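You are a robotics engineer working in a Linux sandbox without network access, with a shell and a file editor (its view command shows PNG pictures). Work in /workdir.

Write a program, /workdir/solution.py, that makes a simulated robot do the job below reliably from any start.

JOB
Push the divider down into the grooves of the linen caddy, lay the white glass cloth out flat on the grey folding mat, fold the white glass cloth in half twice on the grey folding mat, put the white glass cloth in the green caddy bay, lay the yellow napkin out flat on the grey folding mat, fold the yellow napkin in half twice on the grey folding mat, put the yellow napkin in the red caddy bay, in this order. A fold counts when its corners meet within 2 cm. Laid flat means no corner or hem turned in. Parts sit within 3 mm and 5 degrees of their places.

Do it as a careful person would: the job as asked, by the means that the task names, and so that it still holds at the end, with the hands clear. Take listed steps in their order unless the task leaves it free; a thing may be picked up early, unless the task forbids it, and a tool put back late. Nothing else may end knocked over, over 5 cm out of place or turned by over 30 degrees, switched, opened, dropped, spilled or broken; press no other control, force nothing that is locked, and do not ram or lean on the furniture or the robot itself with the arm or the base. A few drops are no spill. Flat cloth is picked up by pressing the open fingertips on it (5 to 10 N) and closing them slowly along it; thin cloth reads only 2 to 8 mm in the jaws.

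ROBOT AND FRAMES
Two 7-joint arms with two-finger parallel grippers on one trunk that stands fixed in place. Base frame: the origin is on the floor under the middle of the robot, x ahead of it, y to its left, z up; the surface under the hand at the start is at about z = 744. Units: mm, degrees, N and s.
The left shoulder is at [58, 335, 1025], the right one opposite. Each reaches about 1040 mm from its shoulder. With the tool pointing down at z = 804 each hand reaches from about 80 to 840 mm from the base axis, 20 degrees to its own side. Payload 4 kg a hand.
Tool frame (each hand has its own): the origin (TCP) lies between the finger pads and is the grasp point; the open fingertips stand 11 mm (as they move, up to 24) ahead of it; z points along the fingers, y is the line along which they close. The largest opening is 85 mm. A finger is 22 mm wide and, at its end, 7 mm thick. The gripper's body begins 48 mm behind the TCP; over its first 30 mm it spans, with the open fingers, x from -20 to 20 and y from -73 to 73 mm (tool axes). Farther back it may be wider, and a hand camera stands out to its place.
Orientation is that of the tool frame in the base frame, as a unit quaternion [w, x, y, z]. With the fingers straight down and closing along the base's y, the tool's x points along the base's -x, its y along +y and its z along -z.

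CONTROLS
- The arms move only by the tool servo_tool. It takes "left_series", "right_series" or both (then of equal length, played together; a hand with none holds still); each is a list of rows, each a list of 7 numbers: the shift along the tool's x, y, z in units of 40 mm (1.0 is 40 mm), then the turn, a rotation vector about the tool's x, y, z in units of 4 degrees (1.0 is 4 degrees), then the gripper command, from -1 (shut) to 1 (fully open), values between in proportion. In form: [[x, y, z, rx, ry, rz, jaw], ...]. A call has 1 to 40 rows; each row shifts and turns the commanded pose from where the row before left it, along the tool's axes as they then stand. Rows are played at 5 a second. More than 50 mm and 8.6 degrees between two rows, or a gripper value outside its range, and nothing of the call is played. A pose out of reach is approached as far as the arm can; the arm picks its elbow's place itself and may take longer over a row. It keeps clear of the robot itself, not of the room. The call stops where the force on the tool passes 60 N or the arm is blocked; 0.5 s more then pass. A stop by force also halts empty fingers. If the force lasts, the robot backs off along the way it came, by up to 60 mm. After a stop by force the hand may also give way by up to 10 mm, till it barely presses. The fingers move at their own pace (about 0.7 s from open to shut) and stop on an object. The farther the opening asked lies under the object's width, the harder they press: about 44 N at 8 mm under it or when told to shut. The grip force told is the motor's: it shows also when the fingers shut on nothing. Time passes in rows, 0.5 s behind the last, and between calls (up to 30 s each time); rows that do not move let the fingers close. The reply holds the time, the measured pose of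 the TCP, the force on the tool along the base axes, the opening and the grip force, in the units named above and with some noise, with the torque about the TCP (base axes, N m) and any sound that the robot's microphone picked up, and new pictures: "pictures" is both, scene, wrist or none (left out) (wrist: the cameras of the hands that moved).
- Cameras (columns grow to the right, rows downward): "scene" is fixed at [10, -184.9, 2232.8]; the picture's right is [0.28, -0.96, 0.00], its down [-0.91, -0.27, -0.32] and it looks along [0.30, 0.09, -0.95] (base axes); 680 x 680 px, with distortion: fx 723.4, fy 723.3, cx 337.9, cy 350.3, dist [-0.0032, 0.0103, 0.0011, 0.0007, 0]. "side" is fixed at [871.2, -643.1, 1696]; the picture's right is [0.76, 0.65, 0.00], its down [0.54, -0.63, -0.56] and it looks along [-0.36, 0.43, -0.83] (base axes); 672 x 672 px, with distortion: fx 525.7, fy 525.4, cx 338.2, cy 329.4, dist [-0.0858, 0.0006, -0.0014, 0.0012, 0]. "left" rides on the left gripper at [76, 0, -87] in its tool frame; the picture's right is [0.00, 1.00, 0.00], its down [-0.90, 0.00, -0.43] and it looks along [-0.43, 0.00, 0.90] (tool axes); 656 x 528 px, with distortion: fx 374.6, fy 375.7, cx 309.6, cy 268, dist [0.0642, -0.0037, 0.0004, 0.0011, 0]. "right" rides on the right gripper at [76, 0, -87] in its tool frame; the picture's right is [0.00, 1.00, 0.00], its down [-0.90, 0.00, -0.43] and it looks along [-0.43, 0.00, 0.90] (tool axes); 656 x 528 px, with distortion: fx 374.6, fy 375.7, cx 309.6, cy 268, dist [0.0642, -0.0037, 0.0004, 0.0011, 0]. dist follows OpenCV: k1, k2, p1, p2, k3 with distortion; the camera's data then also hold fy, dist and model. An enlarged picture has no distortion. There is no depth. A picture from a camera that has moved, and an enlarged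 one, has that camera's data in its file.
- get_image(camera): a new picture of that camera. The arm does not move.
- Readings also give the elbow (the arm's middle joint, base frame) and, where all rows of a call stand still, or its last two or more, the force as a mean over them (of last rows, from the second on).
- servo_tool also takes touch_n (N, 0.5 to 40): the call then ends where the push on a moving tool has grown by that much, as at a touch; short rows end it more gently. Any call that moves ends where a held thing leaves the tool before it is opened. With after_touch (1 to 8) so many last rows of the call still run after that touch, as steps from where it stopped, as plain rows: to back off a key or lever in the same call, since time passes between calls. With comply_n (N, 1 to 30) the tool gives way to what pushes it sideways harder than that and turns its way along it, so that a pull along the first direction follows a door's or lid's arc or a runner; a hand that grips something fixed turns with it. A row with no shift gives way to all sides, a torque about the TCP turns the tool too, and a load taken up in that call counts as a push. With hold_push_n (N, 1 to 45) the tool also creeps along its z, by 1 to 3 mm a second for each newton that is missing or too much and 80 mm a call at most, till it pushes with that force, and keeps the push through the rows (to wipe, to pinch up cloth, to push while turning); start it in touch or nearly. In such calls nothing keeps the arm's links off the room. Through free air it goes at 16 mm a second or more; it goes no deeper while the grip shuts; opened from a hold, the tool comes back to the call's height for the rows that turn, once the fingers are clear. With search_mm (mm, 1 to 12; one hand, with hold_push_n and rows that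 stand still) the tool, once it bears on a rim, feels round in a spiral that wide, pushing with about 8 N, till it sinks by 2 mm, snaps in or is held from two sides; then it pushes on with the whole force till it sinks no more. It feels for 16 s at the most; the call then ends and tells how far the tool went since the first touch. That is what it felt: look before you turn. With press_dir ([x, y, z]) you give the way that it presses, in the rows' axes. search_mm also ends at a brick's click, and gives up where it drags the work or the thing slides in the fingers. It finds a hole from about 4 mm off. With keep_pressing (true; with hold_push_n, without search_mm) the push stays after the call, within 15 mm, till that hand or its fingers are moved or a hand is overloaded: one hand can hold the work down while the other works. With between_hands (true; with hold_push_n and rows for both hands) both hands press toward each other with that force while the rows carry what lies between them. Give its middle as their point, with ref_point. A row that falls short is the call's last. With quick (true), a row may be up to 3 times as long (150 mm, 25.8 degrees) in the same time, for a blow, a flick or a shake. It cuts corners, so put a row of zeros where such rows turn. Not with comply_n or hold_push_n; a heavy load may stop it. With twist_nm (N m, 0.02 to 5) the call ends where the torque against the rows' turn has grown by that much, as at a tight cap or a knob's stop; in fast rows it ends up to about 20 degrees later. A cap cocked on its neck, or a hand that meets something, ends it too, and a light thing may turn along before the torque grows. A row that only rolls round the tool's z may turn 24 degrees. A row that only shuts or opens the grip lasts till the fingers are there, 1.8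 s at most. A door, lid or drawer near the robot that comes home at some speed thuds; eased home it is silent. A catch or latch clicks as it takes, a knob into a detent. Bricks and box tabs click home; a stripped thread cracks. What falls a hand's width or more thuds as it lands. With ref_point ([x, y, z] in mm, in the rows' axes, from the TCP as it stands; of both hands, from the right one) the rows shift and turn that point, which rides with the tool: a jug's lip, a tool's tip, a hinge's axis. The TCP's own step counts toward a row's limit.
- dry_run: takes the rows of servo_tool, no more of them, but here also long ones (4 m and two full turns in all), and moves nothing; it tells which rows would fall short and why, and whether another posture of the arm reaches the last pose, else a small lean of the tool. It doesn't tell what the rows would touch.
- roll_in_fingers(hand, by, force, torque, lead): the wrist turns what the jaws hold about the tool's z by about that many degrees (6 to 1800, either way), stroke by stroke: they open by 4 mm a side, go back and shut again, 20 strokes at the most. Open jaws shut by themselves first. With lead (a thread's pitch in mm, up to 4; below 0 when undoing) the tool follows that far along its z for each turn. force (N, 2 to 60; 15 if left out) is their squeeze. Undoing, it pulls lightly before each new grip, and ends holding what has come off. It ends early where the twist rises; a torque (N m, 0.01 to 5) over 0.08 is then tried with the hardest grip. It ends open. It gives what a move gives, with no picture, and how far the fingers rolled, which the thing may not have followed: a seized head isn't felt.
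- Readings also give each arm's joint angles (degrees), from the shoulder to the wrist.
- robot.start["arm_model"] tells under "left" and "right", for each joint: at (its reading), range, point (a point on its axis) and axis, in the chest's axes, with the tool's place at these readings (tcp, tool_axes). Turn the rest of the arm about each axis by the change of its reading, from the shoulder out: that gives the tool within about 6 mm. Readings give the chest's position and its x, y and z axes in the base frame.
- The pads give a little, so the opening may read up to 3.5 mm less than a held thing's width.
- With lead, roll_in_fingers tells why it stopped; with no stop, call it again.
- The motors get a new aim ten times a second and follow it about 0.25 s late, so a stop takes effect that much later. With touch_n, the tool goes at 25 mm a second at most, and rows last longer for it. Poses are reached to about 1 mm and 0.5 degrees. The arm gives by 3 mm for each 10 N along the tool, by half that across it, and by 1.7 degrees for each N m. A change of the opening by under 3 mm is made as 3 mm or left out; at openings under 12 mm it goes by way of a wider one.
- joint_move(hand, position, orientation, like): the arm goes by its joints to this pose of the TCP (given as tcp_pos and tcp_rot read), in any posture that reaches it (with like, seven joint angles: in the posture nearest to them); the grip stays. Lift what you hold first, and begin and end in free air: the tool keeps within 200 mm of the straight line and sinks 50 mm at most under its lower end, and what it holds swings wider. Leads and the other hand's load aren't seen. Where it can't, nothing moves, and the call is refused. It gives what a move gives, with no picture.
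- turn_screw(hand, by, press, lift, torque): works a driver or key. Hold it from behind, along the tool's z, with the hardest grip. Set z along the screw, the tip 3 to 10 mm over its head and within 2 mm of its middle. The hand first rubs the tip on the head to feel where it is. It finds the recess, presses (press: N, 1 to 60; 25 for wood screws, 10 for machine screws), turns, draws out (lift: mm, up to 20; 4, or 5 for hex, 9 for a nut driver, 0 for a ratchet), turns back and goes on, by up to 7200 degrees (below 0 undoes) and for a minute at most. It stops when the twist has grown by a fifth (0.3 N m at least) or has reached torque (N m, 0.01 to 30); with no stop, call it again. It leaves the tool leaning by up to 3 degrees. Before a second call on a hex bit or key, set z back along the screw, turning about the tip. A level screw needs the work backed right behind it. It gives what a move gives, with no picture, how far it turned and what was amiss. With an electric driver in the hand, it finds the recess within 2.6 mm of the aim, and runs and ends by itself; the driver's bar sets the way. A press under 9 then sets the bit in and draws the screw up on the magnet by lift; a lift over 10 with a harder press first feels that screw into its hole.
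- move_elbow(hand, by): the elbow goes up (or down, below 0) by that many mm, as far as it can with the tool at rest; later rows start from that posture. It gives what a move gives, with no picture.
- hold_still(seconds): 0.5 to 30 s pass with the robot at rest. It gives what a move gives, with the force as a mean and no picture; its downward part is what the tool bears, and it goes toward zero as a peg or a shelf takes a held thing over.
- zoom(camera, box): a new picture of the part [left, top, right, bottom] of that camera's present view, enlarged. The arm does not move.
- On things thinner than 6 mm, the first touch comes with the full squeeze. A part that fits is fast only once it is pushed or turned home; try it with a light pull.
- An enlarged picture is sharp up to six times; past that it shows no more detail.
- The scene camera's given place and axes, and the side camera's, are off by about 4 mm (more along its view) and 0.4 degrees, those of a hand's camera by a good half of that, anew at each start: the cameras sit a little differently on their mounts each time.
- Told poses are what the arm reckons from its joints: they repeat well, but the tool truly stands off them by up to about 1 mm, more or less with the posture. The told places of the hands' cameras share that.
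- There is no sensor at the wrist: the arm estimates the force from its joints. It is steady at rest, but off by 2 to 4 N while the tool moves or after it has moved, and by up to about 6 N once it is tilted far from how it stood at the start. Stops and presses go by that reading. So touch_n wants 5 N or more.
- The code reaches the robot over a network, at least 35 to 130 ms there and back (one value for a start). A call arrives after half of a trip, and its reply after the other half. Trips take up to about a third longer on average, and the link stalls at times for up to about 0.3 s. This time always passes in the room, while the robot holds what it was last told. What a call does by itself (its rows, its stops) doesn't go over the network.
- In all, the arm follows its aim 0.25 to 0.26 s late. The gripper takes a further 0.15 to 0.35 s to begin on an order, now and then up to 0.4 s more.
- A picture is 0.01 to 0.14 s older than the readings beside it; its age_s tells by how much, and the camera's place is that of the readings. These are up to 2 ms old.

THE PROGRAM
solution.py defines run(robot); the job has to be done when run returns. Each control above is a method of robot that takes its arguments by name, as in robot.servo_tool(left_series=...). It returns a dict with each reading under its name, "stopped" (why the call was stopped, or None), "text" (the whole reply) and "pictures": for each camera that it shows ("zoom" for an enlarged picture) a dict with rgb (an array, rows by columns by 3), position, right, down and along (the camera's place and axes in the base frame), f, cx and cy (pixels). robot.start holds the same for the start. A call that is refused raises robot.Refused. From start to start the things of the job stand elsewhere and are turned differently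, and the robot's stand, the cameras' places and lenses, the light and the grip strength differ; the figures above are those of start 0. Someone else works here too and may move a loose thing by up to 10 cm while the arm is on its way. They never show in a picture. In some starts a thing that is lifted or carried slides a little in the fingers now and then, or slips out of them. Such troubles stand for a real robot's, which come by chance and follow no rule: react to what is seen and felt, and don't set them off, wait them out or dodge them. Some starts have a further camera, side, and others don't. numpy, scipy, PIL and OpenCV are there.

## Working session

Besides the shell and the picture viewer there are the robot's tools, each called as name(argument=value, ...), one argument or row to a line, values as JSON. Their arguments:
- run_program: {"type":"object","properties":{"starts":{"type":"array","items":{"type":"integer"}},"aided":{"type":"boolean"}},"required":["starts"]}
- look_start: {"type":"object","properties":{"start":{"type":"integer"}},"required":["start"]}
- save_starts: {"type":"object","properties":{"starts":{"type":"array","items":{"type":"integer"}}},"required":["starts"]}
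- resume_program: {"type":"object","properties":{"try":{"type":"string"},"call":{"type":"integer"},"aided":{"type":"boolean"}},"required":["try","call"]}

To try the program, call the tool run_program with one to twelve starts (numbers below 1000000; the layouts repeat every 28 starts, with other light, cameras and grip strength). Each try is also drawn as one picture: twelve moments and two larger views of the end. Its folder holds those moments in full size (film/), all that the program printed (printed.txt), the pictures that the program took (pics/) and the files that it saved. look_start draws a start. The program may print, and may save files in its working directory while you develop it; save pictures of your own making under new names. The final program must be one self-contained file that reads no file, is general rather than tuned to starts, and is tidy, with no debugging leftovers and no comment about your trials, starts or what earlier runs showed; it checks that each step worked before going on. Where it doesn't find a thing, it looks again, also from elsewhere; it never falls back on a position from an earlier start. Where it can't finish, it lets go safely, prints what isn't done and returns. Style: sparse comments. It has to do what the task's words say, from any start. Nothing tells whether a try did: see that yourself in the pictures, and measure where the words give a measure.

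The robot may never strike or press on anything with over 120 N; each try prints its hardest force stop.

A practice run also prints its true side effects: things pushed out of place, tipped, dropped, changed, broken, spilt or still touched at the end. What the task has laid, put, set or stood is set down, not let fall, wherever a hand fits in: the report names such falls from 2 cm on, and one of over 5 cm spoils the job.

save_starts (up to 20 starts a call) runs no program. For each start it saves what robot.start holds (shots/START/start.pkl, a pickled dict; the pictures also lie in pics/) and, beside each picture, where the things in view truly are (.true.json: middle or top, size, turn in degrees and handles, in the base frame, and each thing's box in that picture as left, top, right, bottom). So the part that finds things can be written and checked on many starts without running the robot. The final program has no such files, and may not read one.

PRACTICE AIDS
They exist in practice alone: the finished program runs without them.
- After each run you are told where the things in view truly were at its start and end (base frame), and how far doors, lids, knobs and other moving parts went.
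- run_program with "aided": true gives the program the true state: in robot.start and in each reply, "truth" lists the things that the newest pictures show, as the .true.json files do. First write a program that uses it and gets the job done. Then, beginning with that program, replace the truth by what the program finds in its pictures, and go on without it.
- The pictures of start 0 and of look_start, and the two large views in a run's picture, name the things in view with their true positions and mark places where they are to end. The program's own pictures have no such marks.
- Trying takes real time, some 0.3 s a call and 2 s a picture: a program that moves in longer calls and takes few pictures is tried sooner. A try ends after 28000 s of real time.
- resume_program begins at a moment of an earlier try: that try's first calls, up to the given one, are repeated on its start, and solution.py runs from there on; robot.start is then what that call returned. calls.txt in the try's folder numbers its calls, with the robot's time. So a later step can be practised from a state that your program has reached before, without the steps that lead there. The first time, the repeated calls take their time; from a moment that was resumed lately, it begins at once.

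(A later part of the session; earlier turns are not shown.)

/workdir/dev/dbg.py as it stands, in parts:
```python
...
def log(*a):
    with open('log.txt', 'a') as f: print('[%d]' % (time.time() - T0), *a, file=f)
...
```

run_program(
  starts=[0,1,3,6,8,10,13,14,18,23,25,27],
  aided=true,
)

```text
start 0: the program ran to its end; ended at 715 s after 276 calls; force stops 0; side effects: none; picture: runs/062_start0/film.png
truly, at the start (base frame, mm): linen caddy middle [555.0, -443.0, 761.0], turned 88.0 degrees; divider middle [758.0, 33.0, 781.0], turned -91.0 degrees; white glass cloth middle [471.0, 290.0, 742.0], its own corners [[336.0, 484.0, 741.0], [319.0, 124.0, 738.0], [597.0, 101.0, 745.0], [615.0, 462.0, 741.0]], 100% lying open; grey folding mat top [535.0, -45.0, 744.0], turned -90.0 degrees; green caddy bay top [655.0, -447.0, 747.0], turned 88.0 degrees; yellow napkin middle [695.0, 288.0, 741.0], its own corners [[524.0, 430.0, 741.0], [553.0, 129.0, 745.0], [856.0, 152.0, 741.0], [826.0, 453.0, 742.0]], 100% lying open; red caddy bay top [455.0, -439.0, 747.0], turned 88.0 degrees; slotted rest middle [758.0, 33.0, 752.0], turned -91.0 degrees
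truly, at the end (base frame, mm): linen caddy middle [555.0, -441.0, 761.0], turned 88.0 degrees; divider middle [556.0, -441.0, 781.0], turned -92.0 degrees; white glass cloth middle [655.0, -442.0, 751.0], its own corners [[582.0, -359.0, 752.0], [592.0, -361.0, 748.0], [593.0, -358.0, 749.0], [592.0, -353.0, 751.0]], 27% lying open; grey folding mat top [535.0, -45.0, 744.0], turned -90.0 degrees; green caddy bay top [655.0, -446.0, 747.0], turned 88.0 degrees; yellow napkin middle [525.0, -58.0, 748.0], its own corners [[376.0, 90.0, 745.0], [380.0, -198.0, 747.0], [645.0, -200.0, 745.0], [668.0, 87.0, 745.0]], 92% lying open; red caddy bay top [455.0, -437.0, 747.0], turned 88.0 degrees
Stopped: time. Not done: the yellow napkin.

start 1: the program ran to its end; ended at 527 s after 216 calls; force stops 0; side effects: none; picture: runs/062_start1/film.png
truly, at the start (base frame, mm): linen caddy middle [565.0, -583.0, 761.0], turned -84.0 degrees; divider middle [782.0, -137.0, 781.0], turned -112.0 degrees; white glass cloth middle [470.0, 184.0, 741.0], its own corners [[320.0, 367.0, 740.0], [331.0, 6.0, 741.0], [611.0, 7.0, 748.0], [599.0, 368.0, 741.0]], 100% lying open; grey folding mat top [535.0, -195.0, 744.0], turned -90.0 degrees; green caddy bay top [465.0, -593.0, 747.0], turned -84.0 degrees; yellow napkin middle [682.0, 192.0, 740.0], its own corners [[537.0, 360.0, 741.0], [515.0, 58.0, 741.0], [818.0, 31.0, 741.0], [839.0, 333.0, 742.0]], 100% lying open; red caddy bay top [664.0, -573.0, 747.0], turned -84.0 degrees; slotted rest middle [782.0, -137.0, 752.0], turned -112.0 degrees
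truly, at the end (base frame, mm): linen caddy middle [565.0, -581.0, 761.0], turned -84.0 degrees; divider middle [565.0, -580.0, 781.0], turned -84.0 degrees; white glass cloth middle [489.0, -119.0, 757.0], its own corners [[449.0, -22.0, 751.0], [438.0, -152.0, 745.0], [610.0, -275.0, 757.0], [584.0, -28.0, 749.0]], 45% lying open; grey folding mat top [535.0, -195.0, 744.0], turned -90.0 degrees; green caddy bay top [466.0, -591.0, 747.0], turned -84.0 degrees; yellow napkin middle [682.0, 192.0, 740.0], its own corners [[537.0, 360.0, 741.0], [516.0, 60.0, 741.0], [818.0, 31.0, 741.0], [839.0, 333.0, 742.0]], 100% lying open; red caddy bay top [665.0, -571.0, 747.0], turned -84.0 degrees
Stopped: time. Not done: the white glass cloth, the yellow napkin.

start 3: the program ran to its end; ended at 529 s after 209 calls; force stops 0; side effects: none; picture: runs/062_start3/film.png
truly, at the start (base frame, mm): linen caddy middle [620.0, -468.0, 761.0], turned 78.0 degrees; divider middle [817.0, -36.0, 781.0], turned -87.0 degrees; white glass cloth middle [540.0, 294.0, 741.0], its own corners [[382.0, 471.0, 741.0], [408.0, 111.0, 747.0], [688.0, 123.0, 746.0], [662.0, 483.0, 741.0]], 100% lying open; grey folding mat top [585.0, -95.0, 744.0], turned -90.0 degrees; green caddy bay top [718.0, -489.0, 747.0], turned 78.0 degrees; yellow napkin middle [787.0, 273.0, 741.0], its own corners [[588.0, 372.0, 741.0], [686.0, 86.0, 746.0], [975.0, 178.0, 741.0], [877.0, 464.0, 742.0]], 100% lying open; red caddy bay top [522.0, -448.0, 747.0], turned 78.0 degrees
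truly, at the end (base frame, mm): linen caddy middle [621.0, -467.0, 761.0], turned 78.0 degrees; divider middle [622.0, -466.0, 781.0], turned -102.0 degrees; white glass cloth middle [718.0, -487.0, 751.0], its own corners [[662.0, -392.0, 753.0], [670.0, -397.0, 748.0], [671.0, -394.0, 750.0], [670.0, -388.0, 751.0]], 27% lying open; grey folding mat top [585.0, -95.0, 744.0], turned -90.0 degrees; green caddy bay top [719.0, -487.0, 747.0], turned 78.0 degrees; yellow napkin middle [516.0, -451.0, 751.0], its own corners [[452.0, -361.0, 748.0], [459.0, -372.0, 748.0], [451.0, -383.0, 749.0], [455.0, -372.0, 748.0]], 26% lying open; red caddy bay top [523.0, -446.0, 747.0], turned 78.0 degrees

start 6: the program ran to its end; ended at 944 s after 363 calls; force stops 0; side effects: none; picture: runs/062_start6/film.png
truly, at the start (base frame, mm): linen caddy middle [518.0, -532.0, 761.0], turned -173.0 degrees; divider middle [746.0, -59.0, 781.0], turned -74.0 degrees; white glass cloth middle [455.0, 252.0, 742.0], its own corners [[302.0, 433.0, 741.0], [318.0, 72.0, 745.0], [599.0, 76.0, 746.0], [582.0, 437.0, 742.0]], 100% lying open; grey folding mat top [485.0, -95.0, 744.0], turned -90.0 degrees; green caddy bay top [506.0, -433.0, 747.0], turned -173.0 degrees; yellow napkin middle [701.0, 295.0, 740.0], its own corners [[557.0, 464.0, 741.0], [533.0, 163.0, 741.0], [835.0, 133.0, 741.0], [859.0, 435.0, 742.0]], 100% lying open; red caddy bay top [530.0, -631.0, 747.0], turned -173.0 degrees; leaflet middle [790.0, -409.0, 873.0], turned -87.0 degrees
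truly, at the end (base frame, mm): linen caddy middle [523.0, -547.0, 761.0], turned -171.0 degrees; divider middle [524.0, -546.0, 781.0], turned -171.0 degrees; white glass cloth middle [509.0, -437.0, 751.0], its own corners [[423.0, -366.0, 751.0], [433.0, -366.0, 748.0], [434.0, -364.0, 749.0], [441.0, -363.0, 751.0]], 27% lying open; grey folding mat top [485.0, -95.0, 744.0], turned -90.0 degrees; green caddy bay top [508.0, -448.0, 747.0], turned -171.0 degrees; yellow napkin middle [405.0, 219.0, 751.0], its own corners [[398.0, 179.0, 741.0], [430.0, 178.0, 741.0], [434.0, 164.0, 741.0], [322.0, 313.0, 741.0]], 38% lying open; red caddy bay top [538.0, -646.0, 747.0], turned -171.0 degrees; leaflet middle [807.0, -408.0, 873.0], turned -86.0 degrees
Stopped: time. Not done: the yellow napkin.

start 8: the program ran to its end; ended at 765 s after 325 calls; force stops 0; side effects: none; picture: runs/062_start8/film.png
truly, at the start (base frame, mm): linen caddy middle [484.0, -579.0, 761.0], turned -92.0 degrees; divider middle [662.0, -155.0, 781.0], turned -79.0 degrees; white glass cloth middle [376.0, 200.0, 741.0], its own corners [[197.0, 332.0, 706.0], [292.0, -10.0, 745.0], [561.0, 69.0, 742.0], [448.0, 412.0, 741.0]], 100% lying open; grey folding mat top [435.0, -195.0, 744.0], turned -90.0 degrees; green caddy bay top [384.0, -576.0, 747.0], turned -92.0 degrees; yellow napkin middle [655.0, 148.0, 741.0], its own corners [[500.0, 307.0, 741.0], [496.0, 5.0, 746.0], [800.0, -5.0, 741.0], [804.0, 297.0, 742.0]], 100% lying open; red caddy bay top [583.0, -582.0, 747.0], turned -92.0 degrees; leaflet middle [814.0, -479.0, 873.0], turned -90.0 degrees; slotted rest middle [662.0, -155.0, 752.0], turned -79.0 degrees
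truly, at the end (base frame, mm): linen caddy middle [484.0, -577.0, 761.0], turned -92.0 degrees; divider middle [484.0, -576.0, 781.0], turned -92.0 degrees; white glass cloth middle [384.0, -573.0, 751.0], its own corners [[309.0, -489.0, 754.0], [322.0, -492.0, 748.0], [321.0, -490.0, 750.0], [321.0, -485.0, 751.0]], 27% lying open; grey folding mat top [435.0, -195.0, 744.0], turned -90.0 degrees; green caddy bay top [384.0, -574.0, 747.0], turned -92.0 degrees; yellow napkin middle [409.0, -175.0, 748.0], its own corners [[308.0, -50.0, 745.0], [377.0, -325.0, 747.0], [390.0, -333.0, 745.0], [312.0, -49.0, 745.0]], 48% lying open; red caddy bay top [584.0, -579.0, 747.0], turned -92.0 degrees
Stopped: time. Not done: the yellow napkin.

start 10: the program ran to its end; ended at 681 s after 277 calls; force stops 0; side effects: none; picture: runs/062_start10/film.png
truly, at the start (base frame, mm): linen caddy middle [524.0, -465.0, 761.0], turned -83.0 degrees; divider middle [711.0, -80.0, 781.0], turned -93.0 degrees; white glass cloth middle [422.0, 290.0, 741.0], its own corners [[274.0, 474.0, 741.0], [281.0, 114.0, 741.0], [561.0, 111.0, 750.0], [553.0, 472.0, 741.0]], 100% lying open; grey folding mat top [485.0, -95.0, 744.0], turned -90.0 degrees; green caddy bay top [424.0, -477.0, 747.0], turned -83.0 degrees; yellow napkin middle [688.0, 261.0, 741.0], its own corners [[512.0, 397.0, 741.0], [552.0, 97.0, 746.0], [854.0, 131.0, 741.0], [814.0, 431.0, 742.0]], 100% lying open; red caddy bay top [623.0, -452.0, 747.0], turned -83.0 degrees; slotted rest middle [711.0, -80.0, 752.0], turned -93.0 degrees
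truly, at the end (base frame, mm): linen caddy middle [524.0, -464.0, 761.0], turned -83.0 degrees; divider middle [524.0, -463.0, 781.0], turned -83.0 degrees; white glass cloth middle [424.0, -476.0, 751.0], its own corners [[339.0, -406.0, 752.0], [351.0, -405.0, 748.0], [350.0, -403.0, 750.0], [347.0, -398.0, 751.0]], 27% lying open; grey folding mat top [485.0, -95.0, 744.0], turned -90.0 degrees; green caddy bay top [424.0, -477.0, 747.0], turned -83.0 degrees; yellow napkin middle [403.0, -142.0, 752.0], its own corners [[312.0, -48.0, 745.0], [315.0, -254.0, 745.0], [319.0, -186.0, 751.0], [543.0, -115.0, 751.0]], 47% lying open; red caddy bay top [623.0, -452.0, 747.0], turned -83.0 degrees
Stopped: time. Not done: the yellow napkin.

start 13: the program ran to its end; ended at 682 s after 268 calls; force stops 0; side effects: none; picture: runs/062_start13/film.png
truly, at the start (base frame, mm): linen caddy middle [479.0, -484.0, 761.0], turned -80.0 degrees; divider middle [658.0, -112.0, 781.0], turned -103.0 degrees; white glass cloth middle [384.0, 290.0, 741.0], its own corners [[221.0, 462.0, 740.0], [258.0, 103.0, 746.0], [538.0, 123.0, 744.0], [500.0, 482.0, 741.0]], 100% lying open; grey folding mat top [435.0, -95.0, 744.0], turned -90.0 degrees; green caddy bay top [381.0, -501.0, 747.0], turned -80.0 degrees; yellow napkin middle [615.0, 311.0, 740.0], its own corners [[423.0, 422.0, 741.0], [502.0, 131.0, 741.0], [797.0, 204.0, 741.0], [717.0, 496.0, 742.0]], 100% lying open; red caddy bay top [578.0, -468.0, 747.0], turned -80.0 degrees; slotted rest middle [658.0, -112.0, 752.0], turned -103.0 degrees; leaflet middle [814.0, -370.0, 873.0], turned -90.0 degrees
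truly, at the end (base frame, mm): linen caddy middle [479.0, -482.0, 761.0], turned -80.0 degrees; divider middle [478.0, -481.0, 781.0], turned -80.0 degrees; white glass cloth middle [382.0, -500.0, 751.0], its own corners [[294.0, -430.0, 752.0], [304.0, -431.0, 748.0], [305.0, -429.0, 749.0], [308.0, -423.0, 751.0]], 27% lying open; grey folding mat top [435.0, -95.0, 744.0], turned -90.0 degrees; green caddy bay top [380.0, -498.0, 747.0], turned -80.0 degrees; yellow napkin middle [351.0, -5.0, 749.0], its own corners [[236.0, 123.0, 742.0], [229.0, -71.0, 713.0], [462.0, -156.0, 760.0], [475.0, 34.0, 746.0]], 65% lying open; red caddy bay top [577.0, -465.0, 747.0], turned -80.0 degrees
Stopped: time. Not done: the yellow napkin.

start 14: the program ran to its end; ended at 541 s after 212 calls; force stops 0; side effects: none; picture: runs/062_start14/film.png
truly, at the start (base frame, mm): linen caddy middle [601.0, -518.0, 761.0], turned -89.0 degrees; divider middle [796.0, -82.0, 781.0], turned -90.0 degrees; white glass cloth middle [525.0, 227.0, 741.0], its own corners [[379.0, 413.0, 741.0], [382.0, 52.0, 741.0], [662.0, 46.0, 746.0], [659.0, 407.0, 742.0]], 100% lying open; grey folding mat top [585.0, -145.0, 744.0], turned -90.0 degrees; green caddy bay top [501.0, -521.0, 747.0], turned -89.0 degrees; yellow napkin middle [767.0, 269.0, 740.0], its own corners [[592.0, 405.0, 741.0], [630.0, 105.0, 741.0], [932.0, 138.0, 741.0], [893.0, 438.0, 742.0]], 100% lying open; red caddy bay top [701.0, -516.0, 747.0], turned -89.0 degrees; slotted rest middle [796.0, -82.0, 752.0], turned -90.0 degrees
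truly, at the end (base frame, mm): linen caddy middle [603.0, -516.0, 761.0], turned -89.0 degrees; divider middle [603.0, -515.0, 781.0], turned -89.0 degrees; white glass cloth middle [611.0, -143.0, 746.0], its own corners [[463.0, 25.0, 746.0], [487.0, -318.0, 745.0], [732.0, -243.0, 745.0], [736.0, 39.0, 745.0]], 93% lying open; grey folding mat top [585.0, -145.0, 744.0], turned -90.0 degrees; green caddy bay top [503.0, -518.0, 747.0], turned -89.0 degrees; yellow napkin middle [767.0, 269.0, 740.0], its own corners [[592.0, 405.0, 741.0], [630.0, 105.0, 741.0], [932.0, 138.0, 741.0], [893.0, 438.0, 742.0]], 100% lying open; red caddy bay top [703.0, -514.0, 747.0], turned -89.0 degrees
Stopped: the white glass cloth won't lie flat. Not done: the white glass cloth, the yellow napkin.

start 18: the program ran to its end; ended at 516 s after 201 calls; force stops 0; side effects: none; picture: runs/062_start18/film.png
truly, at the start (base frame, mm): linen caddy middle [624.0, -434.0, 761.0], turned -173.0 degrees; divider middle [817.0, 83.0, 781.0], turned -85.0 degrees; white glass cloth middle [531.0, 399.0, 741.0], its own corners [[443.0, 619.0, 741.0], [355.0, 273.0, 716.0], [611.0, 186.0, 746.0], [710.0, 534.0, 741.0]], 100% lying open; grey folding mat top [585.0, 5.0, 744.0], turned -90.0 degrees; green caddy bay top [613.0, -335.0, 747.0], turned -173.0 degrees; yellow napkin middle [797.0, 333.0, 741.0], its own corners [[679.0, 521.0, 741.0], [613.0, 225.0, 742.0], [908.0, 153.0, 741.0], [974.0, 448.0, 742.0]], 100% lying open; red caddy bay top [635.0, -533.0, 747.0], turned -173.0 degrees; slotted rest middle [817.0, 83.0, 752.0], turned -85.0 degrees
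truly, at the end (base frame, mm): linen caddy middle [630.0, -453.0, 761.0], turned -173.0 degrees; divider middle [631.0, -453.0, 781.0], turned -173.0 degrees; white glass cloth middle [474.0, 374.0, 751.0], its own corners [[352.0, 382.0, 725.0], [393.0, 396.0, 741.0], [470.0, 348.0, 741.0], [590.0, 454.0, 742.0]], 30% lying open; grey folding mat top [585.0, 5.0, 744.0], turned -90.0 degrees; green caddy bay top [618.0, -354.0, 747.0], turned -173.0 degrees; yellow napkin middle [797.0, 333.0, 741.0], its own corners [[679.0, 520.0, 741.0], [614.0, 225.0, 742.0], [908.0, 153.0, 741.0], [974.0, 448.0, 742.0]], 100% lying open; red caddy bay top [643.0, -553.0, 747.0], turned -173.0 degrees
Stopped: time. Not done: the white glass cloth, the yellow napkin.

start 23: the program ran to its end; ended at 539 s after 216 calls; force stops 0; side effects: none; picture: runs/062_start23/film.png
truly, at the start (base frame, mm): linen caddy middle [556.0, -523.0, 761.0], turned -177.0 degrees; divider middle [714.0, -54.0, 781.0], turned -95.0 degrees; white glass cloth middle [438.0, 310.0, 741.0], its own corners [[258.0, 462.0, 735.0], [334.0, 110.0, 747.0], [610.0, 161.0, 742.0], [532.0, 514.0, 741.0]], 100% lying open; grey folding mat top [485.0, -95.0, 744.0], turned -90.0 degrees; green caddy bay top [551.0, -424.0, 747.0], turned -177.0 degrees; yellow napkin middle [673.0, 278.0, 740.0], its own corners [[517.0, 436.0, 741.0], [516.0, 134.0, 741.0], [819.0, 127.0, 741.0], [820.0, 429.0, 742.0]], 100% lying open; red caddy bay top [561.0, -623.0, 747.0], turned -177.0 degrees; slotted rest middle [714.0, -54.0, 752.0], turned -95.0 degrees; leaflet middle [844.0, -413.0, 873.0], turned -86.0 degrees
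truly, at the end (base frame, mm): linen caddy middle [561.0, -537.0, 761.0], turned -177.0 degrees; divider middle [562.0, -536.0, 781.0], turned -177.0 degrees; white glass cloth middle [465.0, -104.0, 748.0], its own corners [[322.0, 48.0, 771.0], [343.0, -280.0, 745.0], [614.0, -266.0, 746.0], [554.0, 37.0, 745.0]], 90% lying open; grey folding mat top [485.0, -95.0, 744.0], turned -90.0 degrees; green caddy bay top [556.0, -437.0, 747.0], turned -177.0 degrees; yellow napkin middle [673.0, 278.0, 740.0], its own corners [[517.0, 436.0, 741.0], [516.0, 134.0, 741.0], [819.0, 127.0, 741.0], [820.0, 429.0, 742.0]], 100% lying open; red caddy bay top [566.0, -637.0, 747.0], turned -177.0 degrees
Stopped: time. Not done: the white glass cloth, the yellow napkin.

start 25: the program ran to its end; ended at 528 s after 208 calls; force stops 0; side effects: none; picture: runs/062_start25/film.png
truly, at the start (base frame, mm): linen caddy middle [572.0, -447.0, 761.0], turned 77.0 degrees; divider middle [750.0, 44.0, 781.0], turned -95.0 degrees; white glass cloth middle [504.0, 315.0, 742.0], its own corners [[346.0, 492.0, 741.0], [372.0, 132.0, 745.0], [652.0, 143.0, 748.0], [626.0, 503.0, 741.0]], 100% lying open; grey folding mat top [535.0, -45.0, 744.0], turned -90.0 degrees; green caddy bay top [669.0, -470.0, 747.0], turned 77.0 degrees; yellow napkin middle [735.0, 261.0, 741.0], its own corners [[625.0, 453.0, 741.0], [547.0, 161.0, 745.0], [839.0, 77.0, 741.0], [917.0, 369.0, 742.0]], 100% lying open; red caddy bay top [475.0, -424.0, 747.0], turned 77.0 degrees; slotted rest middle [750.0, 44.0, 752.0], turned -95.0 degrees
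truly, at the end (base frame, mm): linen caddy middle [572.0, -446.0, 761.0], turned 77.0 degrees; divider middle [573.0, -446.0, 781.0], turned -103.0 degrees; white glass cloth middle [526.0, -56.0, 748.0], its own corners [[384.0, 118.0, 745.0], [411.0, -191.0, 745.0], [651.0, -224.0, 745.0], [647.0, 86.0, 745.0]], 88% lying open; grey folding mat top [535.0, -45.0, 744.0], turned -90.0 degrees; green caddy bay top [670.0, -470.0, 747.0], turned 77.0 degrees; yellow napkin middle [735.0, 261.0, 741.0], its own corners [[625.0, 453.0, 741.0], [547.0, 161.0, 746.0], [839.0, 77.0, 741.0], [917.0, 369.0, 742.0]], 100% lying open; red caddy bay top [475.0, -423.0, 747.0], turned 77.0 degrees
Stopped: time. Not done: the white glass cloth, the yellow napkin.

start 27: the program ran to its end; ended at 539 s after 212 calls; force stops 0; side effects: none; picture: runs/062_start27/film.png
truly, at the start (base frame, mm): linen caddy middle [493.0, -563.0, 761.0], turned -89.0 degrees; divider middle [647.0, -238.0, 781.0], turned -97.0 degrees; white glass cloth middle [371.0, 183.0, 741.0], its own corners [[206.0, 349.0, 729.0], [252.0, -8.0, 745.0], [530.0, 21.0, 747.0], [480.0, 379.0, 741.0]], 100% lying open; grey folding mat top [435.0, -195.0, 744.0], turned -90.0 degrees; green caddy bay top [393.0, -565.0, 747.0], turned -89.0 degrees; yellow napkin middle [596.0, 134.0, 741.0], its own corners [[455.0, 306.0, 741.0], [426.0, 5.0, 745.0], [727.0, -31.0, 741.0], [757.0, 270.0, 742.0]], 100% lying open; red caddy bay top [593.0, -560.0, 747.0], turned -89.0 degrees; leaflet middle [814.0, -470.0, 873.0], turned -90.0 degrees; slotted rest middle [647.0, -238.0, 752.0], turned -97.0 degrees
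truly, at the end (base frame, mm): linen caddy middle [492.0, -561.0, 761.0], turned -88.0 degrees; divider middle [491.0, -560.0, 781.0], turned 92.0 degrees; white glass cloth middle [451.0, -203.0, 747.0], its own corners [[327.0, -15.0, 747.0], [308.0, -368.0, 745.0], [579.0, -378.0, 745.0], [575.0, -29.0, 745.0]], 96% lying open; grey folding mat top [435.0, -195.0, 744.0], turned -90.0 degrees; green caddy bay top [392.0, -564.0, 747.0], turned -88.0 degrees; yellow napkin middle [596.0, 134.0, 741.0], its own corners [[456.0, 306.0, 741.0], [427.0, 6.0, 745.0], [727.0, -31.0, 741.0], [757.0, 270.0, 742.0]], 100% lying open; red caddy bay top [592.0, -558.0, 747.0], turned -88.0 degrees
Stopped: time. Not done: the white glass cloth, the yellow napkin.
```

```bash
cd /workdir && cat > dev/f9.sh <<'E'
#!/bin/bash
for n in $2; do d=/workdir/runs/$1_start$n; echo "=== $n"; grep -E "flat\?|judge|REDO|DONE|TROUBLE|divider home|THIN|SPREAD|FORCED|TAKEN|OPENED|ledges|!!|SHORT|VARIANT|gapL" $d/log.txt | grep -v "gripped\|released\|spots" | sed -e 's/^\[[0-9]*\] //' -e 's/ see / /' -e 's/, / /g' -e 's/ at \[[-0-9 ]*\]//' -e 's/\[\[[][ 0-9-]*\]\]//' | cut -c1-120; done
E
chmod +x dev/f9.sh; dev/f9.sh 062 "0 1 3 6 8 10"
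```

```text
=== 0
  SHORT {'right': [-1 0 -14]} [([555 -444 885] [-21 36 -13 87 8 57 4])] 
divider home True 91
flat? [343 277 363 275] 0.982 [104 102 98 100] OK
white gapL [4 6] gapR [4 12] len 353 359  760.0 0.53 t 187 
white gapL [10 -3] gapR [1 8] len 350 361  761.0 0.53 t 205 
white a [5 -9 0 5] b [2 1 0 -2] SPREAD 14 771.0 0.27 t 258
ledges [4 2 3 0] one 2.1
judge 1.0 E [4 2 3 0] L [3 2 1] W [4 1 2] 1.01 OK
white a [-2 -3 0 5] b [8 -2 -3 -2] SPREAD 12 770.0 0.27 t 305
judge 1.2 E [6 0 0 0] L [3 -1 3] W [4 1 9] 1.02 OK
DONE white 305
flat? [292 294 300 294] 0.953 [89 92 97 91] OK
yellow gapL [10 3] gapR [3 5] len 301 302  758.0 0.53 t 406 
yellow gapL [11 -4] gapR [-2 7] len 292 302  759.0 0.53 t 424 
yellow a [6 -4 0 -2] b [-7 4 8 -5] SPREAD 17 767.0 0.28 t 478
ledges [4 10 0 14] one 1.5
judge 1.0 E [4 10 0 14] L [0 -1 -9] W [-1 -1 7] 0.97 OK
yellow a [0 -4 2 2] b [-3 3 7 -8] SPREAD 15 773.0 0.28 t 506
judge 1.2 E [0 18 9 12] L [3 2 0] W [-3 -2 6] 0.99 REDO
FORCED
yellow a [8 -25 -2 20] b [33 -29 -10 6] SPREAD 70 803.0 0.22 t 547
TAKEN OUT
OPENED
flat? [280 275 290 292] 0.903 [93 100 102 94] NO
flat? [295 279 277 294] 0.911 [87 102 112 97] NO
flat? [284 269 283 291] 0.866 [87 99 112 98] NO
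TROUBLE time
=== 1
  SHORT {'right': [1 4 -12]} [([566 -577 860] [-50 57 -40 64 20 76 113])] 
  SHORT {'right': [0 1 -18]} [([566 -582 882] [-33 44 -12 74 9 64 26])] 
divider home True 91
flat? [341 276 363 276] 0.986 [104 104 97 98] OK
white gapL [3 3] gapR [5 13] len 351 361  760.0 0.53 t 195 
white gapL [11 -4] gapR [2 6] len 350 360  761.0 0.53 t 212 
ledges [0 18 2 0] one 2.1
judge 1.0 E [4 12 0 0] L [1 29 2] W [7 24 36] 1.16 REDO
  SHORT {'right': [-7 -12 -9]} [([370 16 793] [44 40 -6 102 6 39 -40])] 
OPENED
  !! 381.9 stopped in row 10 (left hand): the held thing left the tool; the commanded pose is now the measured one []
flat? [236 260 265 144] 0.419 [137 70 115 106] NO
flat? [292 246 271 162] 0.552 [131 124 113 99] NO
  SHORT {'left': [-3 -14 2] 'right': [0 15 0]} [([687 -102 1054] [39 54 -9 26 23 80 -42]) ([690 -307 1051] [3 27 2 76 -3
  SHORT {'left': [5 -13 7]} [([411 -101 803] [40 48 -18 85 17 47 -65])] 
  !! 455.6 stopped in row 3 (left hand): the arm was blocked; the commanded pose is now the measured one []
flat? [264 242 249 175] 0.557 [113 108 113 108] NO
flat? [288 237 287 169] 0.611 [146 119 110 122] NO
  SHORT {'left': [-7 -15 4] 'right': [-2 21 2]} [([683 -103 1056] [38 52 -9 30 23 77 -42]) ([688 -300 1053] [0 26 -3 76 
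  !! 510.2 stopped in row 19 (right hand): the held thing left the tool; the commanded pose is now the measured one []
flat? [200 172 254 222] 0.439 [126 141 84 102] NO
TROUBLE time
=== 3
  SHORT {'right': [0 0 -18]} [([620 -469 882] [-18 45 -7 71 5 65 -1])] 
divider home True 94
flat? [345 275 362 273] 0.979 [112 104 98 100] OK
white gapL [-6 5] gapR [7 13] len 353 361  761.0 0.54 t 202 
white gapL [3 -1] gapR [4 8] len 351 360  761.0 0.53 t 220 
white a [1 -6 0 4] b [2 0 -2 -1] SPREAD 10 769.0 0.26 t 274
ledges [4 2 2 3] one 2.0
judge 1.0 E [4 2 2 3] L [1 0 -1] W [6 3 2] 1.01 OK
white a [-1 -4 -1 5] b [6 -3 -3 -1] SPREAD 11 770.0 0.27 t 305
judge 1.2 E [5 2 3 2] L [4 2 4] W [7 4 9] 1.04 OK
DONE white 305
flat? [296 296 300 298] 0.969 [90 97 96 97] OK
yellow gapL [8 4] gapR [4 3] len 298 297  758.0 0.53 t 407 
yellow gapL [9 -3] gapR [0 4] len 290 297  758.0 0.53 t 425 
yellow a [21 -1 -15 -6] b [-5 -6 4 7] SPREAD 37 771.0 0.26 t 479
ledges [2 0 0 0] one 2.0
yellow a [20 -1 -14 -5] b [-5 -4 4 4] SPREAD 36 771.0 0.26 t 489
judge 1.0 E [5 0 0 12] L [1 -4 -7] W [-5 -4 -1] 0.92 OK
yellow a [10 1 -11 0] b [4 -5 1 -1] SPREAD 22 775.0 0.26 t 525
judge 1.2 E [4 0 0 0] L [-6 -5 -2] W [-4 -4 1] 0.93 OK
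DONE yellow 525
=== 6
  SHORT {'right': [0 0 -16]} [([519 -534 903] [-16 34 12 88 -8 59 -52])] 
divider home False 92
  SHORT {'right': [-1 1 -17]} [([522 -533 902] [-17 34 11 87 -7 60 -53])] 
divider home False 147
  SHORT {'right': [0 0 -15]} [([523 -534 904] [-17 34 12 87 -8 60 -53])] 
divider home False 202
  SHORT {'right': [0 0 -16]} [([524 -535 904] [-16 34 12 87 -8 60 -53])] 
divider home False 259
  SHORT {'right': [-1 0 -14]} [([517 -534 886] [-16 35 13 90 -8 56 -50])] 
divider home True 417
flat? [341 277 363 279] 0.976 [106 100 99 100] OK
white gapL [5 6] gapR [7 14] len 353 361  762.0 0.53 t 516 
white gapL [9 1] gapR [5 10] len 353 361  761.0 0.53 t 533 
white a [5 -4 0 0] b [6 2 2 -10] SPREAD 16 767.0 0.26 t 586
ledges [3 3 2 2] one 2.4
judge 1.0 E [3 3 2 2] L [1 -3 -7] W [4 -2 5] 0.98 OK
white a [0 -4 0 4] b [10 -1 -1 -8] SPREAD 18 768.0 0.27 t 630
white a [0 -1 1 0] b [9 0 0 -8] SPREAD 17 768.0 0.27 t 639
judge 1.2 E [4 2 4 0] L [-5 -6 -4] W [6 1 10] 0.99 OK
DONE white 639
flat? [292 299 299 299] 0.966 [97 91 93 91] OK
yellow gapL [6 4] gapR [5 7] len 298 300  758.0 0.53 t 726 
yellow gapL [8 -3] gapR [0 6] len 291 300  758.0 0.53 t 743 
yellow a [4 -4 -2 2] b [8 -6 -8 5] SPREAD 17 772.0 0.27 t 794
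ledges [9 0 0 4] one 1.9
yellow a [3 -3 -2 2] b [5 -2 -5 2] SPREAD 11 769.0 0.26 t 804
judge 1.0 E [3 0 0 2] L [-1 -4 -6] W [-4 -3 3] 0.95 OK
yellow a [-4 -2 1 4] b [13 -7 -7 1] SPREAD 21 778.0 0.27 t 842
judge 1.2 E [9 0 0 0] L [2 -3 -3] W [-1 2 16] 0.99 REDO
TAKEN OUT
OPENED
TROUBLE time
=== 8
  SHORT {'right': [0 3 -11]} [([485 -572 860] [-20 36 16 94 -12 52 129])] 
  SHORT {'right': [0 0 -16]} [([485 -578 884] [-6 38 40 92 -27 60 52])] 
divider home True 90
flat? [350 271 363 277] 0.986 [93 108 97 104] OK
  !! 173.6 stopped in row 4 (right hand): the held thing left the tool; the commanded pose is now the measured one []
white gapL [6 11] gapR [5 12] len 358 360  760.0 0.53 t 208 
white gapL [9 6] gapR [3 9] len 358 361  760.0 0.53 t 225 
white gapL [16 0] gapR [1 2] len 358 360  762.0 0.53 t 237 
ledges [16 0 2 2] one 1.9
judge 1.0 E [0 0 2 2] L [4 33 -60] W [2 22 28] 1.15 REDO
OPENED
  SHORT {'left': [2 -10 4]} [([308 -83 800] [47 41 -17 100 17 40 -73])] 
flat? [290 270 347 270] 0.903 [93 113 110 97] NO
flat? [350 276 349 274] 0.974 [97 107 96 99] OK
white gapL [-4 17] gapR [5 21] len 353 358  761.0 0.53 t 459 
white gapL [5 9] gapR [2 12] len 355 358  761.0 0.53 t 476 
white gapL [11 2] gapR [1 6] len 354 359  763.0 0.53 t 487 
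white a [5 -6 -2 3] b [5 -2 -1 -2] SPREAD 13 766.0 0.27 t 541
ledges [5 2 2 0] one 2.4
judge 1.0 E [5 2 2 0] L [1 0 0] W [6 3 5] 1.01 OK
white a [0 -3 -1 4] b [9 -4 -3 -3] SPREAD 15 770.0 0.27 t 569
judge 1.2 E [6 2 3 4] L [3 0 1] W [5 5 12] 1.04 OK
DONE white 569
flat? [288 299 301 297] 0.974 [102 96 97 92] OK
  !! 639.6 stopped in row 3 (left hand): the held thing left the tool; the commanded pose is now the measured one []
yellow gapL [5 4] gapR [5 4] len 297 297  758.0 0.53 t 673 
yellow gapL [6 -3] gapR [1 4] len 290 297  758.0 0.53 t 691 
  SHORT {'right': [-1 1 25]} [([328 -194 795] [-153 -27 -175 133 -5 20 176])] REACH
REDO misfold
yellow gapL [4 0] gapR [11 11] len 284 295  776.0 0.48 t 762 
TROUBLE time
=== 10
  SHORT {'right': [-1 -2 -14]} [([524 -465 886] [-17 33 -1 93 1 54 23])] 
divider home True 92
flat? [344 276 363 271] 0.99 [109 104 97 99] OK
white gapL [3 4] gapR [4 12] len 352 360  760.0 0.53 t 196 
white gapL [10 -3] gapR [2 6] len 352 360  761.0 0.53 t 212 
  !! 224.1 stopped in row 3 (right hand): the held thing left the tool; the commanded pose is now the measured one []
white a [3 -7 0 4] b [1 -1 0 0] SPREAD 12 770.0 0.27 t 269
ledges [5 3 3 3] one 2.0
judge 1.0 E [5 3 3 3] L [1 2 0] W [7 3 2] 1.01 OK
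white a [-2 -3 0 5] b [8 -4 -3 -1] SPREAD 13 770.0 0.27 t 297
judge 1.2 E [8 2 2 2] L [3 1 2] W [6 5 12] 1.04 OK
DONE white 297
flat? [294 299 301 296] 0.966 [97 96 96 95] OK
yellow gapL [5 3] gapR [4 1] len 299 296  757.0 0.53 t 395 
yellow gapL [9 -5] gapR [-1 0] len 291 296  759.0 0.52 t 412 
yellow a [4 -5 -1 2] b [3 -4 -10 11] SPREAD 21 770.0 0.28 t 462
ledges [15 0 0 12] one 1.6
yellow a [5 -6 -3 4] b [-5 5 0 1] SPREAD 15 770.0 0.26 t 472
judge 1.0 E [2 3 0 11] L [-1 -3 -8] W [0 -6 -2] 0.93 OK
yellow a [-4 1 2 0] b [1 1 -1 -1] SPREAD 7 782.0 0.27 t 502
judge 1.2 E [4 11 0 0] L [-2 0 -2] W [-6 -1 -2] 0.93 OK
FORCED
yellow a [-7 3 1 3] b [1 1 26 -28] SPREAD 53 774.0 0.23 t 559
TAKEN OUT
OPENED
flat? [289 132 259 147] 0.476 [89 102 110 115] NO
flat? [204 122 240 170] 0.429 [93 104 115 138] NO
TROUBLE time
```

```bash
cd /workdir && dev/f9.sh 062 "13 14 18 23 25 27"
```

```text
=== 13
  SHORT {'right': [-1 -1 -14]} [([480 -485 886] [3 32 36 101 -23 54 51])] 
divider home True 91
flat? [341 279 363 276] 0.985 [106 104 94 97] OK
white gapL [-2 5] gapR [6 11] len 355 361  760.0 0.53 t 187 
white gapL [7 -3] gapR [4 5] len 352 361  762.0 0.53 t 206 
white a [2 -4 -1 3] b [7 1 0 -8] SPREAD 15 766.0 0.27 t 259
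ledges [4 3 2 0] one 2.1
judge 1.0 E [4 3 2 0] L [-1 -2 -4] W [4 0 6] 0.99 OK
white a [0 -3 -1 4] b [9 -1 -2 -6] SPREAD 16 768.0 0.27 t 306
judge 1.2 E [5 0 0 2] L [2 -2 1] W [6 1 11] 1.01 OK
DONE white 306
flat? [290 299 300 295] 0.955 [89 94 96 90] OK
yellow gapL [6 7] gapR [5 4] len 300 298  758.0 0.53 t 388 
yellow gapL [8 -1] gapR [1 4] len 293 298  758.0 0.53 t 406 
yellow a [5 -3 -2 0] b [8 -7 -10 10] SPREAD 20 768.0 0.28 t 458
ledges [16 0 0 6] one 1.5
yellow a [3 -2 -1 -1] b [4 -1 -6 4] SPREAD 10 768.0 0.27 t 468
yellow a [4 -2 -1 0] b [0 2 -3 1] SPREAD 6 766.0 0.26 t 478
judge 1.0 E [3 3 0 4] L [0 -3 -8] W [-4 -5 -4] 0.93 OK
yellow a [-12 2 3 6] b [16 -6 -8 -2] SPREAD 29 777.0 0.27 t 525
judge 1.2 E [11 0 0 3] L [0 -2 -6] W [-5 7 19] 0.97 REDO
yellow a [-19 15 5 0] b [40 -29 15 -26] SPREAD 76 782.0 0.24 t 565
TAKEN OUT
OPENED
flat? [267 129 281 94] 0.369 [140 110 94 101] NO
flat? [234 225 229 221] 0.595 [126 113 109 99] NO
flat? [219 242 190 248] 0.593 [128 106 113 89] NO
TROUBLE time
=== 14
  SHORT {'right': [1 0 -17]} [([604 -518 883] [-31 46 -24 71 18 66 8])] 
divider home True 90
flat? [348 276 365 275] 0.989 [99 104 98 97] OK
white gapL [-24 17] gapR [6 21] len 357 361  762.0 0.56 t 196 
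REDO misfold
white gapL [-24 17] gapR [6 21] len 357 361  762.0 0.56 t 198 
flat? [270 259 353 272] 0.881 [127 107 111 101] NO
flat? [332 274 334 275] 0.941 [105 117 137 102] NO
flat? [302 263 331 279] 0.881 [95 99 97 102] NO
flat? [334 266 318 277] 0.912 [96 105 103 99] NO
flat? [342 265 323 277] 0.907 [95 132 102 102] NO
flat? [348 250 329 278] 0.905 [95 124 95 103] NO
flat? [342 263 326 275] 0.908 [101 127 101 102] NO
flat? [346 267 312 276] 0.914 [93 136 104 102] NO
TROUBLE the white glass cloth won't lie flat
=== 18
  SHORT {'right': [0 1 -12]} [([626 -435 876] [-33 35 -24 106 10 14 13])] 
  SHORT {'right': [0 0 -18]} [([625 -436 900] [-5 43 12 71 -8 67 -67])] 
divider home False 91
  !! 150.7 stopped in row 12 (right hand): the held thing left the tool; the commanded pose is now the measured one ['he
  SHORT {'right': [1 0 -11]} [([629 -440 862] [-9 46 4 73 -2 62 20])] 
  SHORT {'right': [0 0 -17]} [([625 -440 883] [2 45 25 72 -20 67 -58])] 
divider home True 208
flat? [344 272 361 273] 0.974 [102 107 93 99] OK
white gapL [3 4] gapR [5 12] len 352 360  760.0 0.53 t 308 
white gapL [8 -2] gapR [2 7] len 351 360  761.0 0.53 t 326 
white a [2 -5 0 3] b [4 1 0 -6] SPREAD 12 770.0 0.26 t 379
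ledges [3 0 0 0] one 2.0
judge 1.0 E [3 0 0 0] L [2 0 -4] W [1 -3 3] 0.98 OK
white a [-11 0 3 8] b [18 -5 -5 -8] SPREAD 33 780.0 0.27 t 406
white a [-8 1 3 4] b [19 -6 -5 -8] SPREAD 29 780.0 0.27 t 415
judge 1.2 E [14 3 6 0] L [-2 -3 -8] W [2 9 23] 1.02 REDO
  SHORT {'right': [7 -37 1]} [([523 161 1010] [46 66 -18 2 17 112 57])] REACH
TAKEN OUT
  SHORT {'right': [9 -65 42]} [([436 405 838] [64 62 7 53 -17 34 -39])] REACH
OPENED
TROUBLE time
=== 23
  SHORT {'right': [0 0 -16]} [([557 -522 884] [-12 39 15 82 -11 60 -57])] 
divider home True 91
flat? [346 275 363 278] 0.985 [96 108 94 99] OK
white gapL [-2 8] gapR [5 13] len 354 359  762.0 0.53 t 207 
white gapL [9 -1] gapR [2 7] len 352 360  762.0 0.52 t 224 
white a [2 -9 2 4] b [0 7 1 -8] SPREAD 19 767.0 0.27 t 277
ledges [3 4 3 12] one 2.4
judge 1.0 E [3 4 3 12] L [1 2 -1] W [2 4 10] 1.02 OK
white a [1 -5 1 2] b [5 3 0 -9] SPREAD 22 770.0 0.27 t 321
white a [1 -2 1 1] b [6 3 1 -9] SPREAD 24 770.0 0.25 t 330
judge 1.2 E [0 4 2 4] L [-4 -4 -2] W [4 0 7] 0.99 OK
FORCED
TAKEN OUT
OPENED
white gapL [-5 -17] gapR [267 -56] len 319 284  769.0 0.77 t 457 
flat? [343 274 293 153] 0.759 [132 106 105 129] NO
  SHORT {'left': [-2 -13 3] 'right': [-4 20 1]} [([324 14 1056] [30 22 -17 80 -6 87 -46]) ([323 -216 1054] [13 7 -2 99 -
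  !! 479.9 stopped in row 7 (right hand): the arm was blocked; the commanded pose is now the measured one []
  SHORT {'left': [-5 -16 5] 'right': [-2 17 3]} [([611 10 776] [26 59 -8 62 6 59 -32]) ([614 -219 775] [10 51 0 80 -3 48
flat? [329 275 283 238] 0.782 [89 108 104 132] NO
flat? [341 274 322 257] 0.886 [93 107 96 121] NO
TROUBLE time
=== 25
  SHORT {'right': [-1 1 -17]} [([573 -446 882] [-12 38 2 84 -2 58 2])] 
divider home True 90
flat? [343 270 363 276] 0.976 [102 99 95 90] OK
white gapL [-2 6] gapR [4 11] len 354 359  761.0 0.53 t 186 
white gapL [7 -2] gapR [0 6] len 351 359  762.0 0.53 t 203 
white a [8 -16 2 6] b [6 -17 0 11] SPREAD 36 773.0 0.28 t 250
ledges [10 0 2 7] one 2.1
judge 1.0 E [10 0 2 7] L [4 4 4] W [5 4 6] 1.03 OK
white a [-1 -8 5 5] b [14 -11 -8 5] SPREAD 25 773.0 0.28 t 280
judge 1.2 E [16 0 0 2] L [4 2 4] W [7 9 20] 1.0 REDO
FORCED
white a [2 -11 -8 17] b [39 -29 -28 18] SPREAD 69 780.0 0.24 t 322
TAKEN OUT
white gapL [10 27] gapR [28 13] len 342 327  783.0 0.41 t 343 
white gapL [8 20] gapR [37 12] len 338 330  780.0 0.44 t 362 
OPENED
flat? [321 134 281 207] 0.466 [86 113 92 134] NO
  SHORT {'left': [-4 -14 0] 'right': [-2 14 -1]} [([691 49 1053] [20 46 -19 39 21 82 -32]) ([693 -156 1052] [16 39 -1 51
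  SHORT {'left': [5 -10 6]} [([410 52 802] [23 38 -21 107 20 36 -56])] 
  !! 437.4 stopped in row 2 (left hand): the held thing left the tool; the commanded pose is now the measured one []
flat? [279 277 297 278] 0.813 [91 81 135 116] NO
  SHORT {'left': [-3 -14 2] 'right': [-2 16 1]} [([374 64 1055] [16 24 -27 78 0 89 -40]) ([375 -170 1055] [15 16 -8 88 -
  !! 475.2 stopped in row 28 (right hand): the arm was blocked; the commanded pose is now the measured one []
  SHORT {'left': [-3 -15 3] 'right': [-2 16 2]} [([662 62 775] [17 63 -17 54 15 64 -31]) ([664 -169 774] [13 58 -2 65 0 
flat? [335 264 282 284] 0.869 [87 113 102 90] NO
flat? [322 258 317 282] 0.874 [91 125 108 114] NO
TROUBLE time
=== 27
  !! 80.5 stopped in row 10 (right hand): the held thing left the tool; the commanded pose is now the measured one []
  SHORT {'right': [-2 0 -15]} [([492 -562 885] [-41 35 -19 91 14 56 18])] 
divider home True 198
flat? [348 277 362 266] 0.949 [90 101 106 97] OK
white gapL [-4 16] gapR [8 15] len 358 358  761.0 0.53 t 316 
white gapL [6 6] gapR [5 8] len 358 360  761.0 0.52 t 334 
white gapL [21 -2] gapR [3 -2] len 359 359  761.0 0.52 t 346 
white a [-1 -6 1 6] b [16 -5 -7 -5] SPREAD 23 764.0 0.28 t 400
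ledges [12 2 3 2] one 2.0
white a [-1 -5 2 4] b [13 -2 -4 -7] SPREAD 21 768.0 0.27 t 411
judge 1.0 E [9 2 2 2] L [5 0 -1] W [6 1 17] 1.03 REDO
OPENED
flat? [348 283 351 244] 0.91 [89 101 101 99] NO
flat? [356 273 350 254] 0.94 [90 103 104 104] NO
TROUBLE time
```

```bash
cd /workdir
cat dev/np.py; grep -n -E "see|pinch|drag|flat" runs/062_start14/log.txt | cut -c1-170
```

```text
# np.py COLS SIZE half run:start:i,j ... rectified note views -> pics/m.png
import sys,glob,pickle; sys.path.insert(0,'/workdir')
from solution import *
from PIL import Image, ImageDraw
cols,size,half=int(sys.argv[1]),int(sys.argv[2]),float(sys.argv[3]); tiles=[]
for a in sys.argv[4:]:
    run,s,ix=a.split(':')
    N=[pickle.load(open(f,'rb')) for f in sorted(glob.glob(f'/workdir/runs/{run}_start{s}/note*.pkl'))]
    N=[n for n in N if 'view' in n]
    for i in ([int(i) for i in ix.split(',')] if ix else range(len(N))):
        if not -len(N)<=i<len(N): continue
        n=N[i]; v=View(n['view']['picture'],n['view']['mount'],n['view']['grey']); c=np.array(n['t']['centre'],float); z=float(n['points'][0,2]) if len(n['points']) else 745
        st=2*half/size; G=grid(c,(half,half),z,st)[::-1,::-1]
        px=v.pixels(G).astype(np.float32); im=cv2.remap(np.asarray(n['view']['picture']['rgb']),px[...,0],px[...,1],cv2.INTER_CUBIC).astype(float)
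        im=np.clip(im*235/np.percentile(im,99.5),0,255).astype(np.uint8)
        I_=Image.fromarray(im[:size,:size]); d=ImageDraw.Draw(I_)
        for k,p in enumerate(n['C']):
            x,y=(c[1]+half-p[1])/st,(c[0]+half-p[0])/st; d.ellipse([x-2,y-2,x+2,y+2],fill=['red','lime','cyan','magenta'][k])
        d.text((3,3),f'{s}:{i}',fill='red'); tiles.append(I_)
M=Image.new('RGB',(cols*size,-(-len(tiles)//cols)*size))
for k,t in enumerate(tiles): M.paste(t,(k%cols*size,k//cols*size))
M.save('/workdir/pics/m.png')
4:[217] white see [[-207, 558, -3], [-204, 197, -3], [76, 191, 2], [73, 552, -2]] 746.0 1.0 err ([[0, 0], [-3, 1], [3, -2], [-1, 0]], np.True_) t 97
5:[217]   drag left [34, -12, 0]
6:[252]   drag left [22, 36, 0]
7:[295] white see [[-170, 568, -3], [-184, 249, -3], [67, 182, 2], [89, 541, -2]] 768.0 0.92 err ([[2, -1], [0, 1], [2, -3], [1, -4]], np.True_) t 114
8:[386]   pinch [(2.3, 32.7), (2.3, 32.9)]
9:[520] white see [[-151, 163, 1], [-143, -183, 1], [131, -193, 2], [121, 168, 1]] 753.0 1.0 err ([[-1, 1], [0, -1], [2, -2], [2, 1]], np.True_) t 158
10:[520] flat? [348, 276, 365, 275] 0.989 [99, 104, 98, 97] OK
11:[609]   pinch [(2.3, 32.9), (2.3, 33.4)]
12:[710] white see gapL [-24, 17] gapR [6, 21] len 357 361 [[-66, -170, 1], [-147, 182, 1]] 762.0 0.56 t 196 
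14:[715] white see gapL [-24, 17] gapR [6, 21] len 357 361 [[-66, -170, 1], [-147, 182, 1]] 762.0 0.56 t 198 
15:[807]   pinch [(2.1, 32.5), (10.5, 28.7)]
16:[926] white see [[-122, 100, 1], [-151, -144, 1], [85, -186, 11], [133, 161, 1]] 773.0 0.89 err ([[-12, 31], [-11, 6], [6, -3], [3, 0]], np.True_) t 236
17:[926] flat? [270, 259, 353, 272] 0.881 [127, 107, 111, 101] NO
18:[1015]   pinch [(2.3, 33.3), (2.7, 32.7)]
19:[1140] white see [[-128, 157, 1], [-91, -159, 1], [145, -174, 1], [144, 171, 1]] 769.0 0.95 err ([[0, 3], [-19, -13], [18, 13], [3, 1]], np.True_) t 277
20:[1140] flat? [332, 274, 334, 275] 0.941 [105, 117, 137, 102] NO
21:[1231]   pinch [(2.3, 33.2), (2.7, 32.6)]
22:[1357] white see [[-159, 133, 1], [-114, -151, 1], [113, -158, 1], [118, 143, 1]] 764.0 0.89 err ([[0, 1], [-29, -17], [6, -29], [2, 1]], np.True_) t 317
23:[1357] flat? [302, 263, 331, 279] 0.881 [95, 99, 97, 102] NO
24:[1444]   pinch [(2.3, 32.9), (2.3, 33.8)]
25:[1564] white see [[-123, 170, 3], [-102, -159, 1], [143, -132, 1], [150, 187, 1]] 773.0 0.93 err ([[0, 1], [-7, -3], [12, 3], [3, 2]], np.True_) t 360
26:[1564] flat? [334, 266, 318, 277] 0.912 [96, 105, 103, 99] NO
27:[1714]   pinch [(2.3, 32.4), (4.4, 3.6)]
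28:[1841] white see [[-141, 166, 3], [-127, -168, 1], [113, -141, 1], [133, 152, 1]] 765.0 0.92 err ([[1, 3], [-18, -5], [7, -30], [3, 0]], np.True_) t 412
29:[1841] flat? [342, 265, 323, 277] 0.907 [95, 132, 102, 102] NO
30:[1938]   pinch [(2.3, 33.0), (2.3, 33.2)]
31:[2058] white see [[-128, 162, 2], [-101, -182, 1], [136, -145, 1], [147, 181, 1]] 770.0 0.92 err ([[0, 3], [-3, 0], [7, -1], [2, 2]], np.True_) t 454
32:[2058] flat? [348, 250, 329, 278] 0.905 [95, 124, 95, 103] NO
33:[2141]   pinch [(2.3, 33.0), (7.1, 21.4)]
34:[2252] white see [[-145, 165, 2], [-129, -171, 1], [114, -140, 1], [128, 153, 1]] 768.0 0.92 err ([[2, 3], [-18, -3], [2, -32], [3, 0]], np.True_) t 495
35:[2252] flat? [342, 263, 326, 275] 0.908 [101, 127, 101, 102] NO
36:[2320]   pinch [(2.3, 32.7), (3.1, 33.4)]
37:[2416] white see [[-123, 170, 2], [-99, -173, 1], [146, -98, 1], [150, 184, 1]] 765.0 0.93 err ([[0, 1], [-4, -1], [14, -30], [3, 0]], np.True_) t 538
38:[2416] flat? [346, 267, 312, 276] 0.914 [93, 136, 104, 102] NO
39:[2416] TROUBLE the white glass cloth won't lie flat
```

```bash
cd /workdir && python3 dev/np.py 4 400 230 062:14:2,3,5,6,7,8,9,10,11,12 062:27:-2,-1
```

```text
(no output)
```

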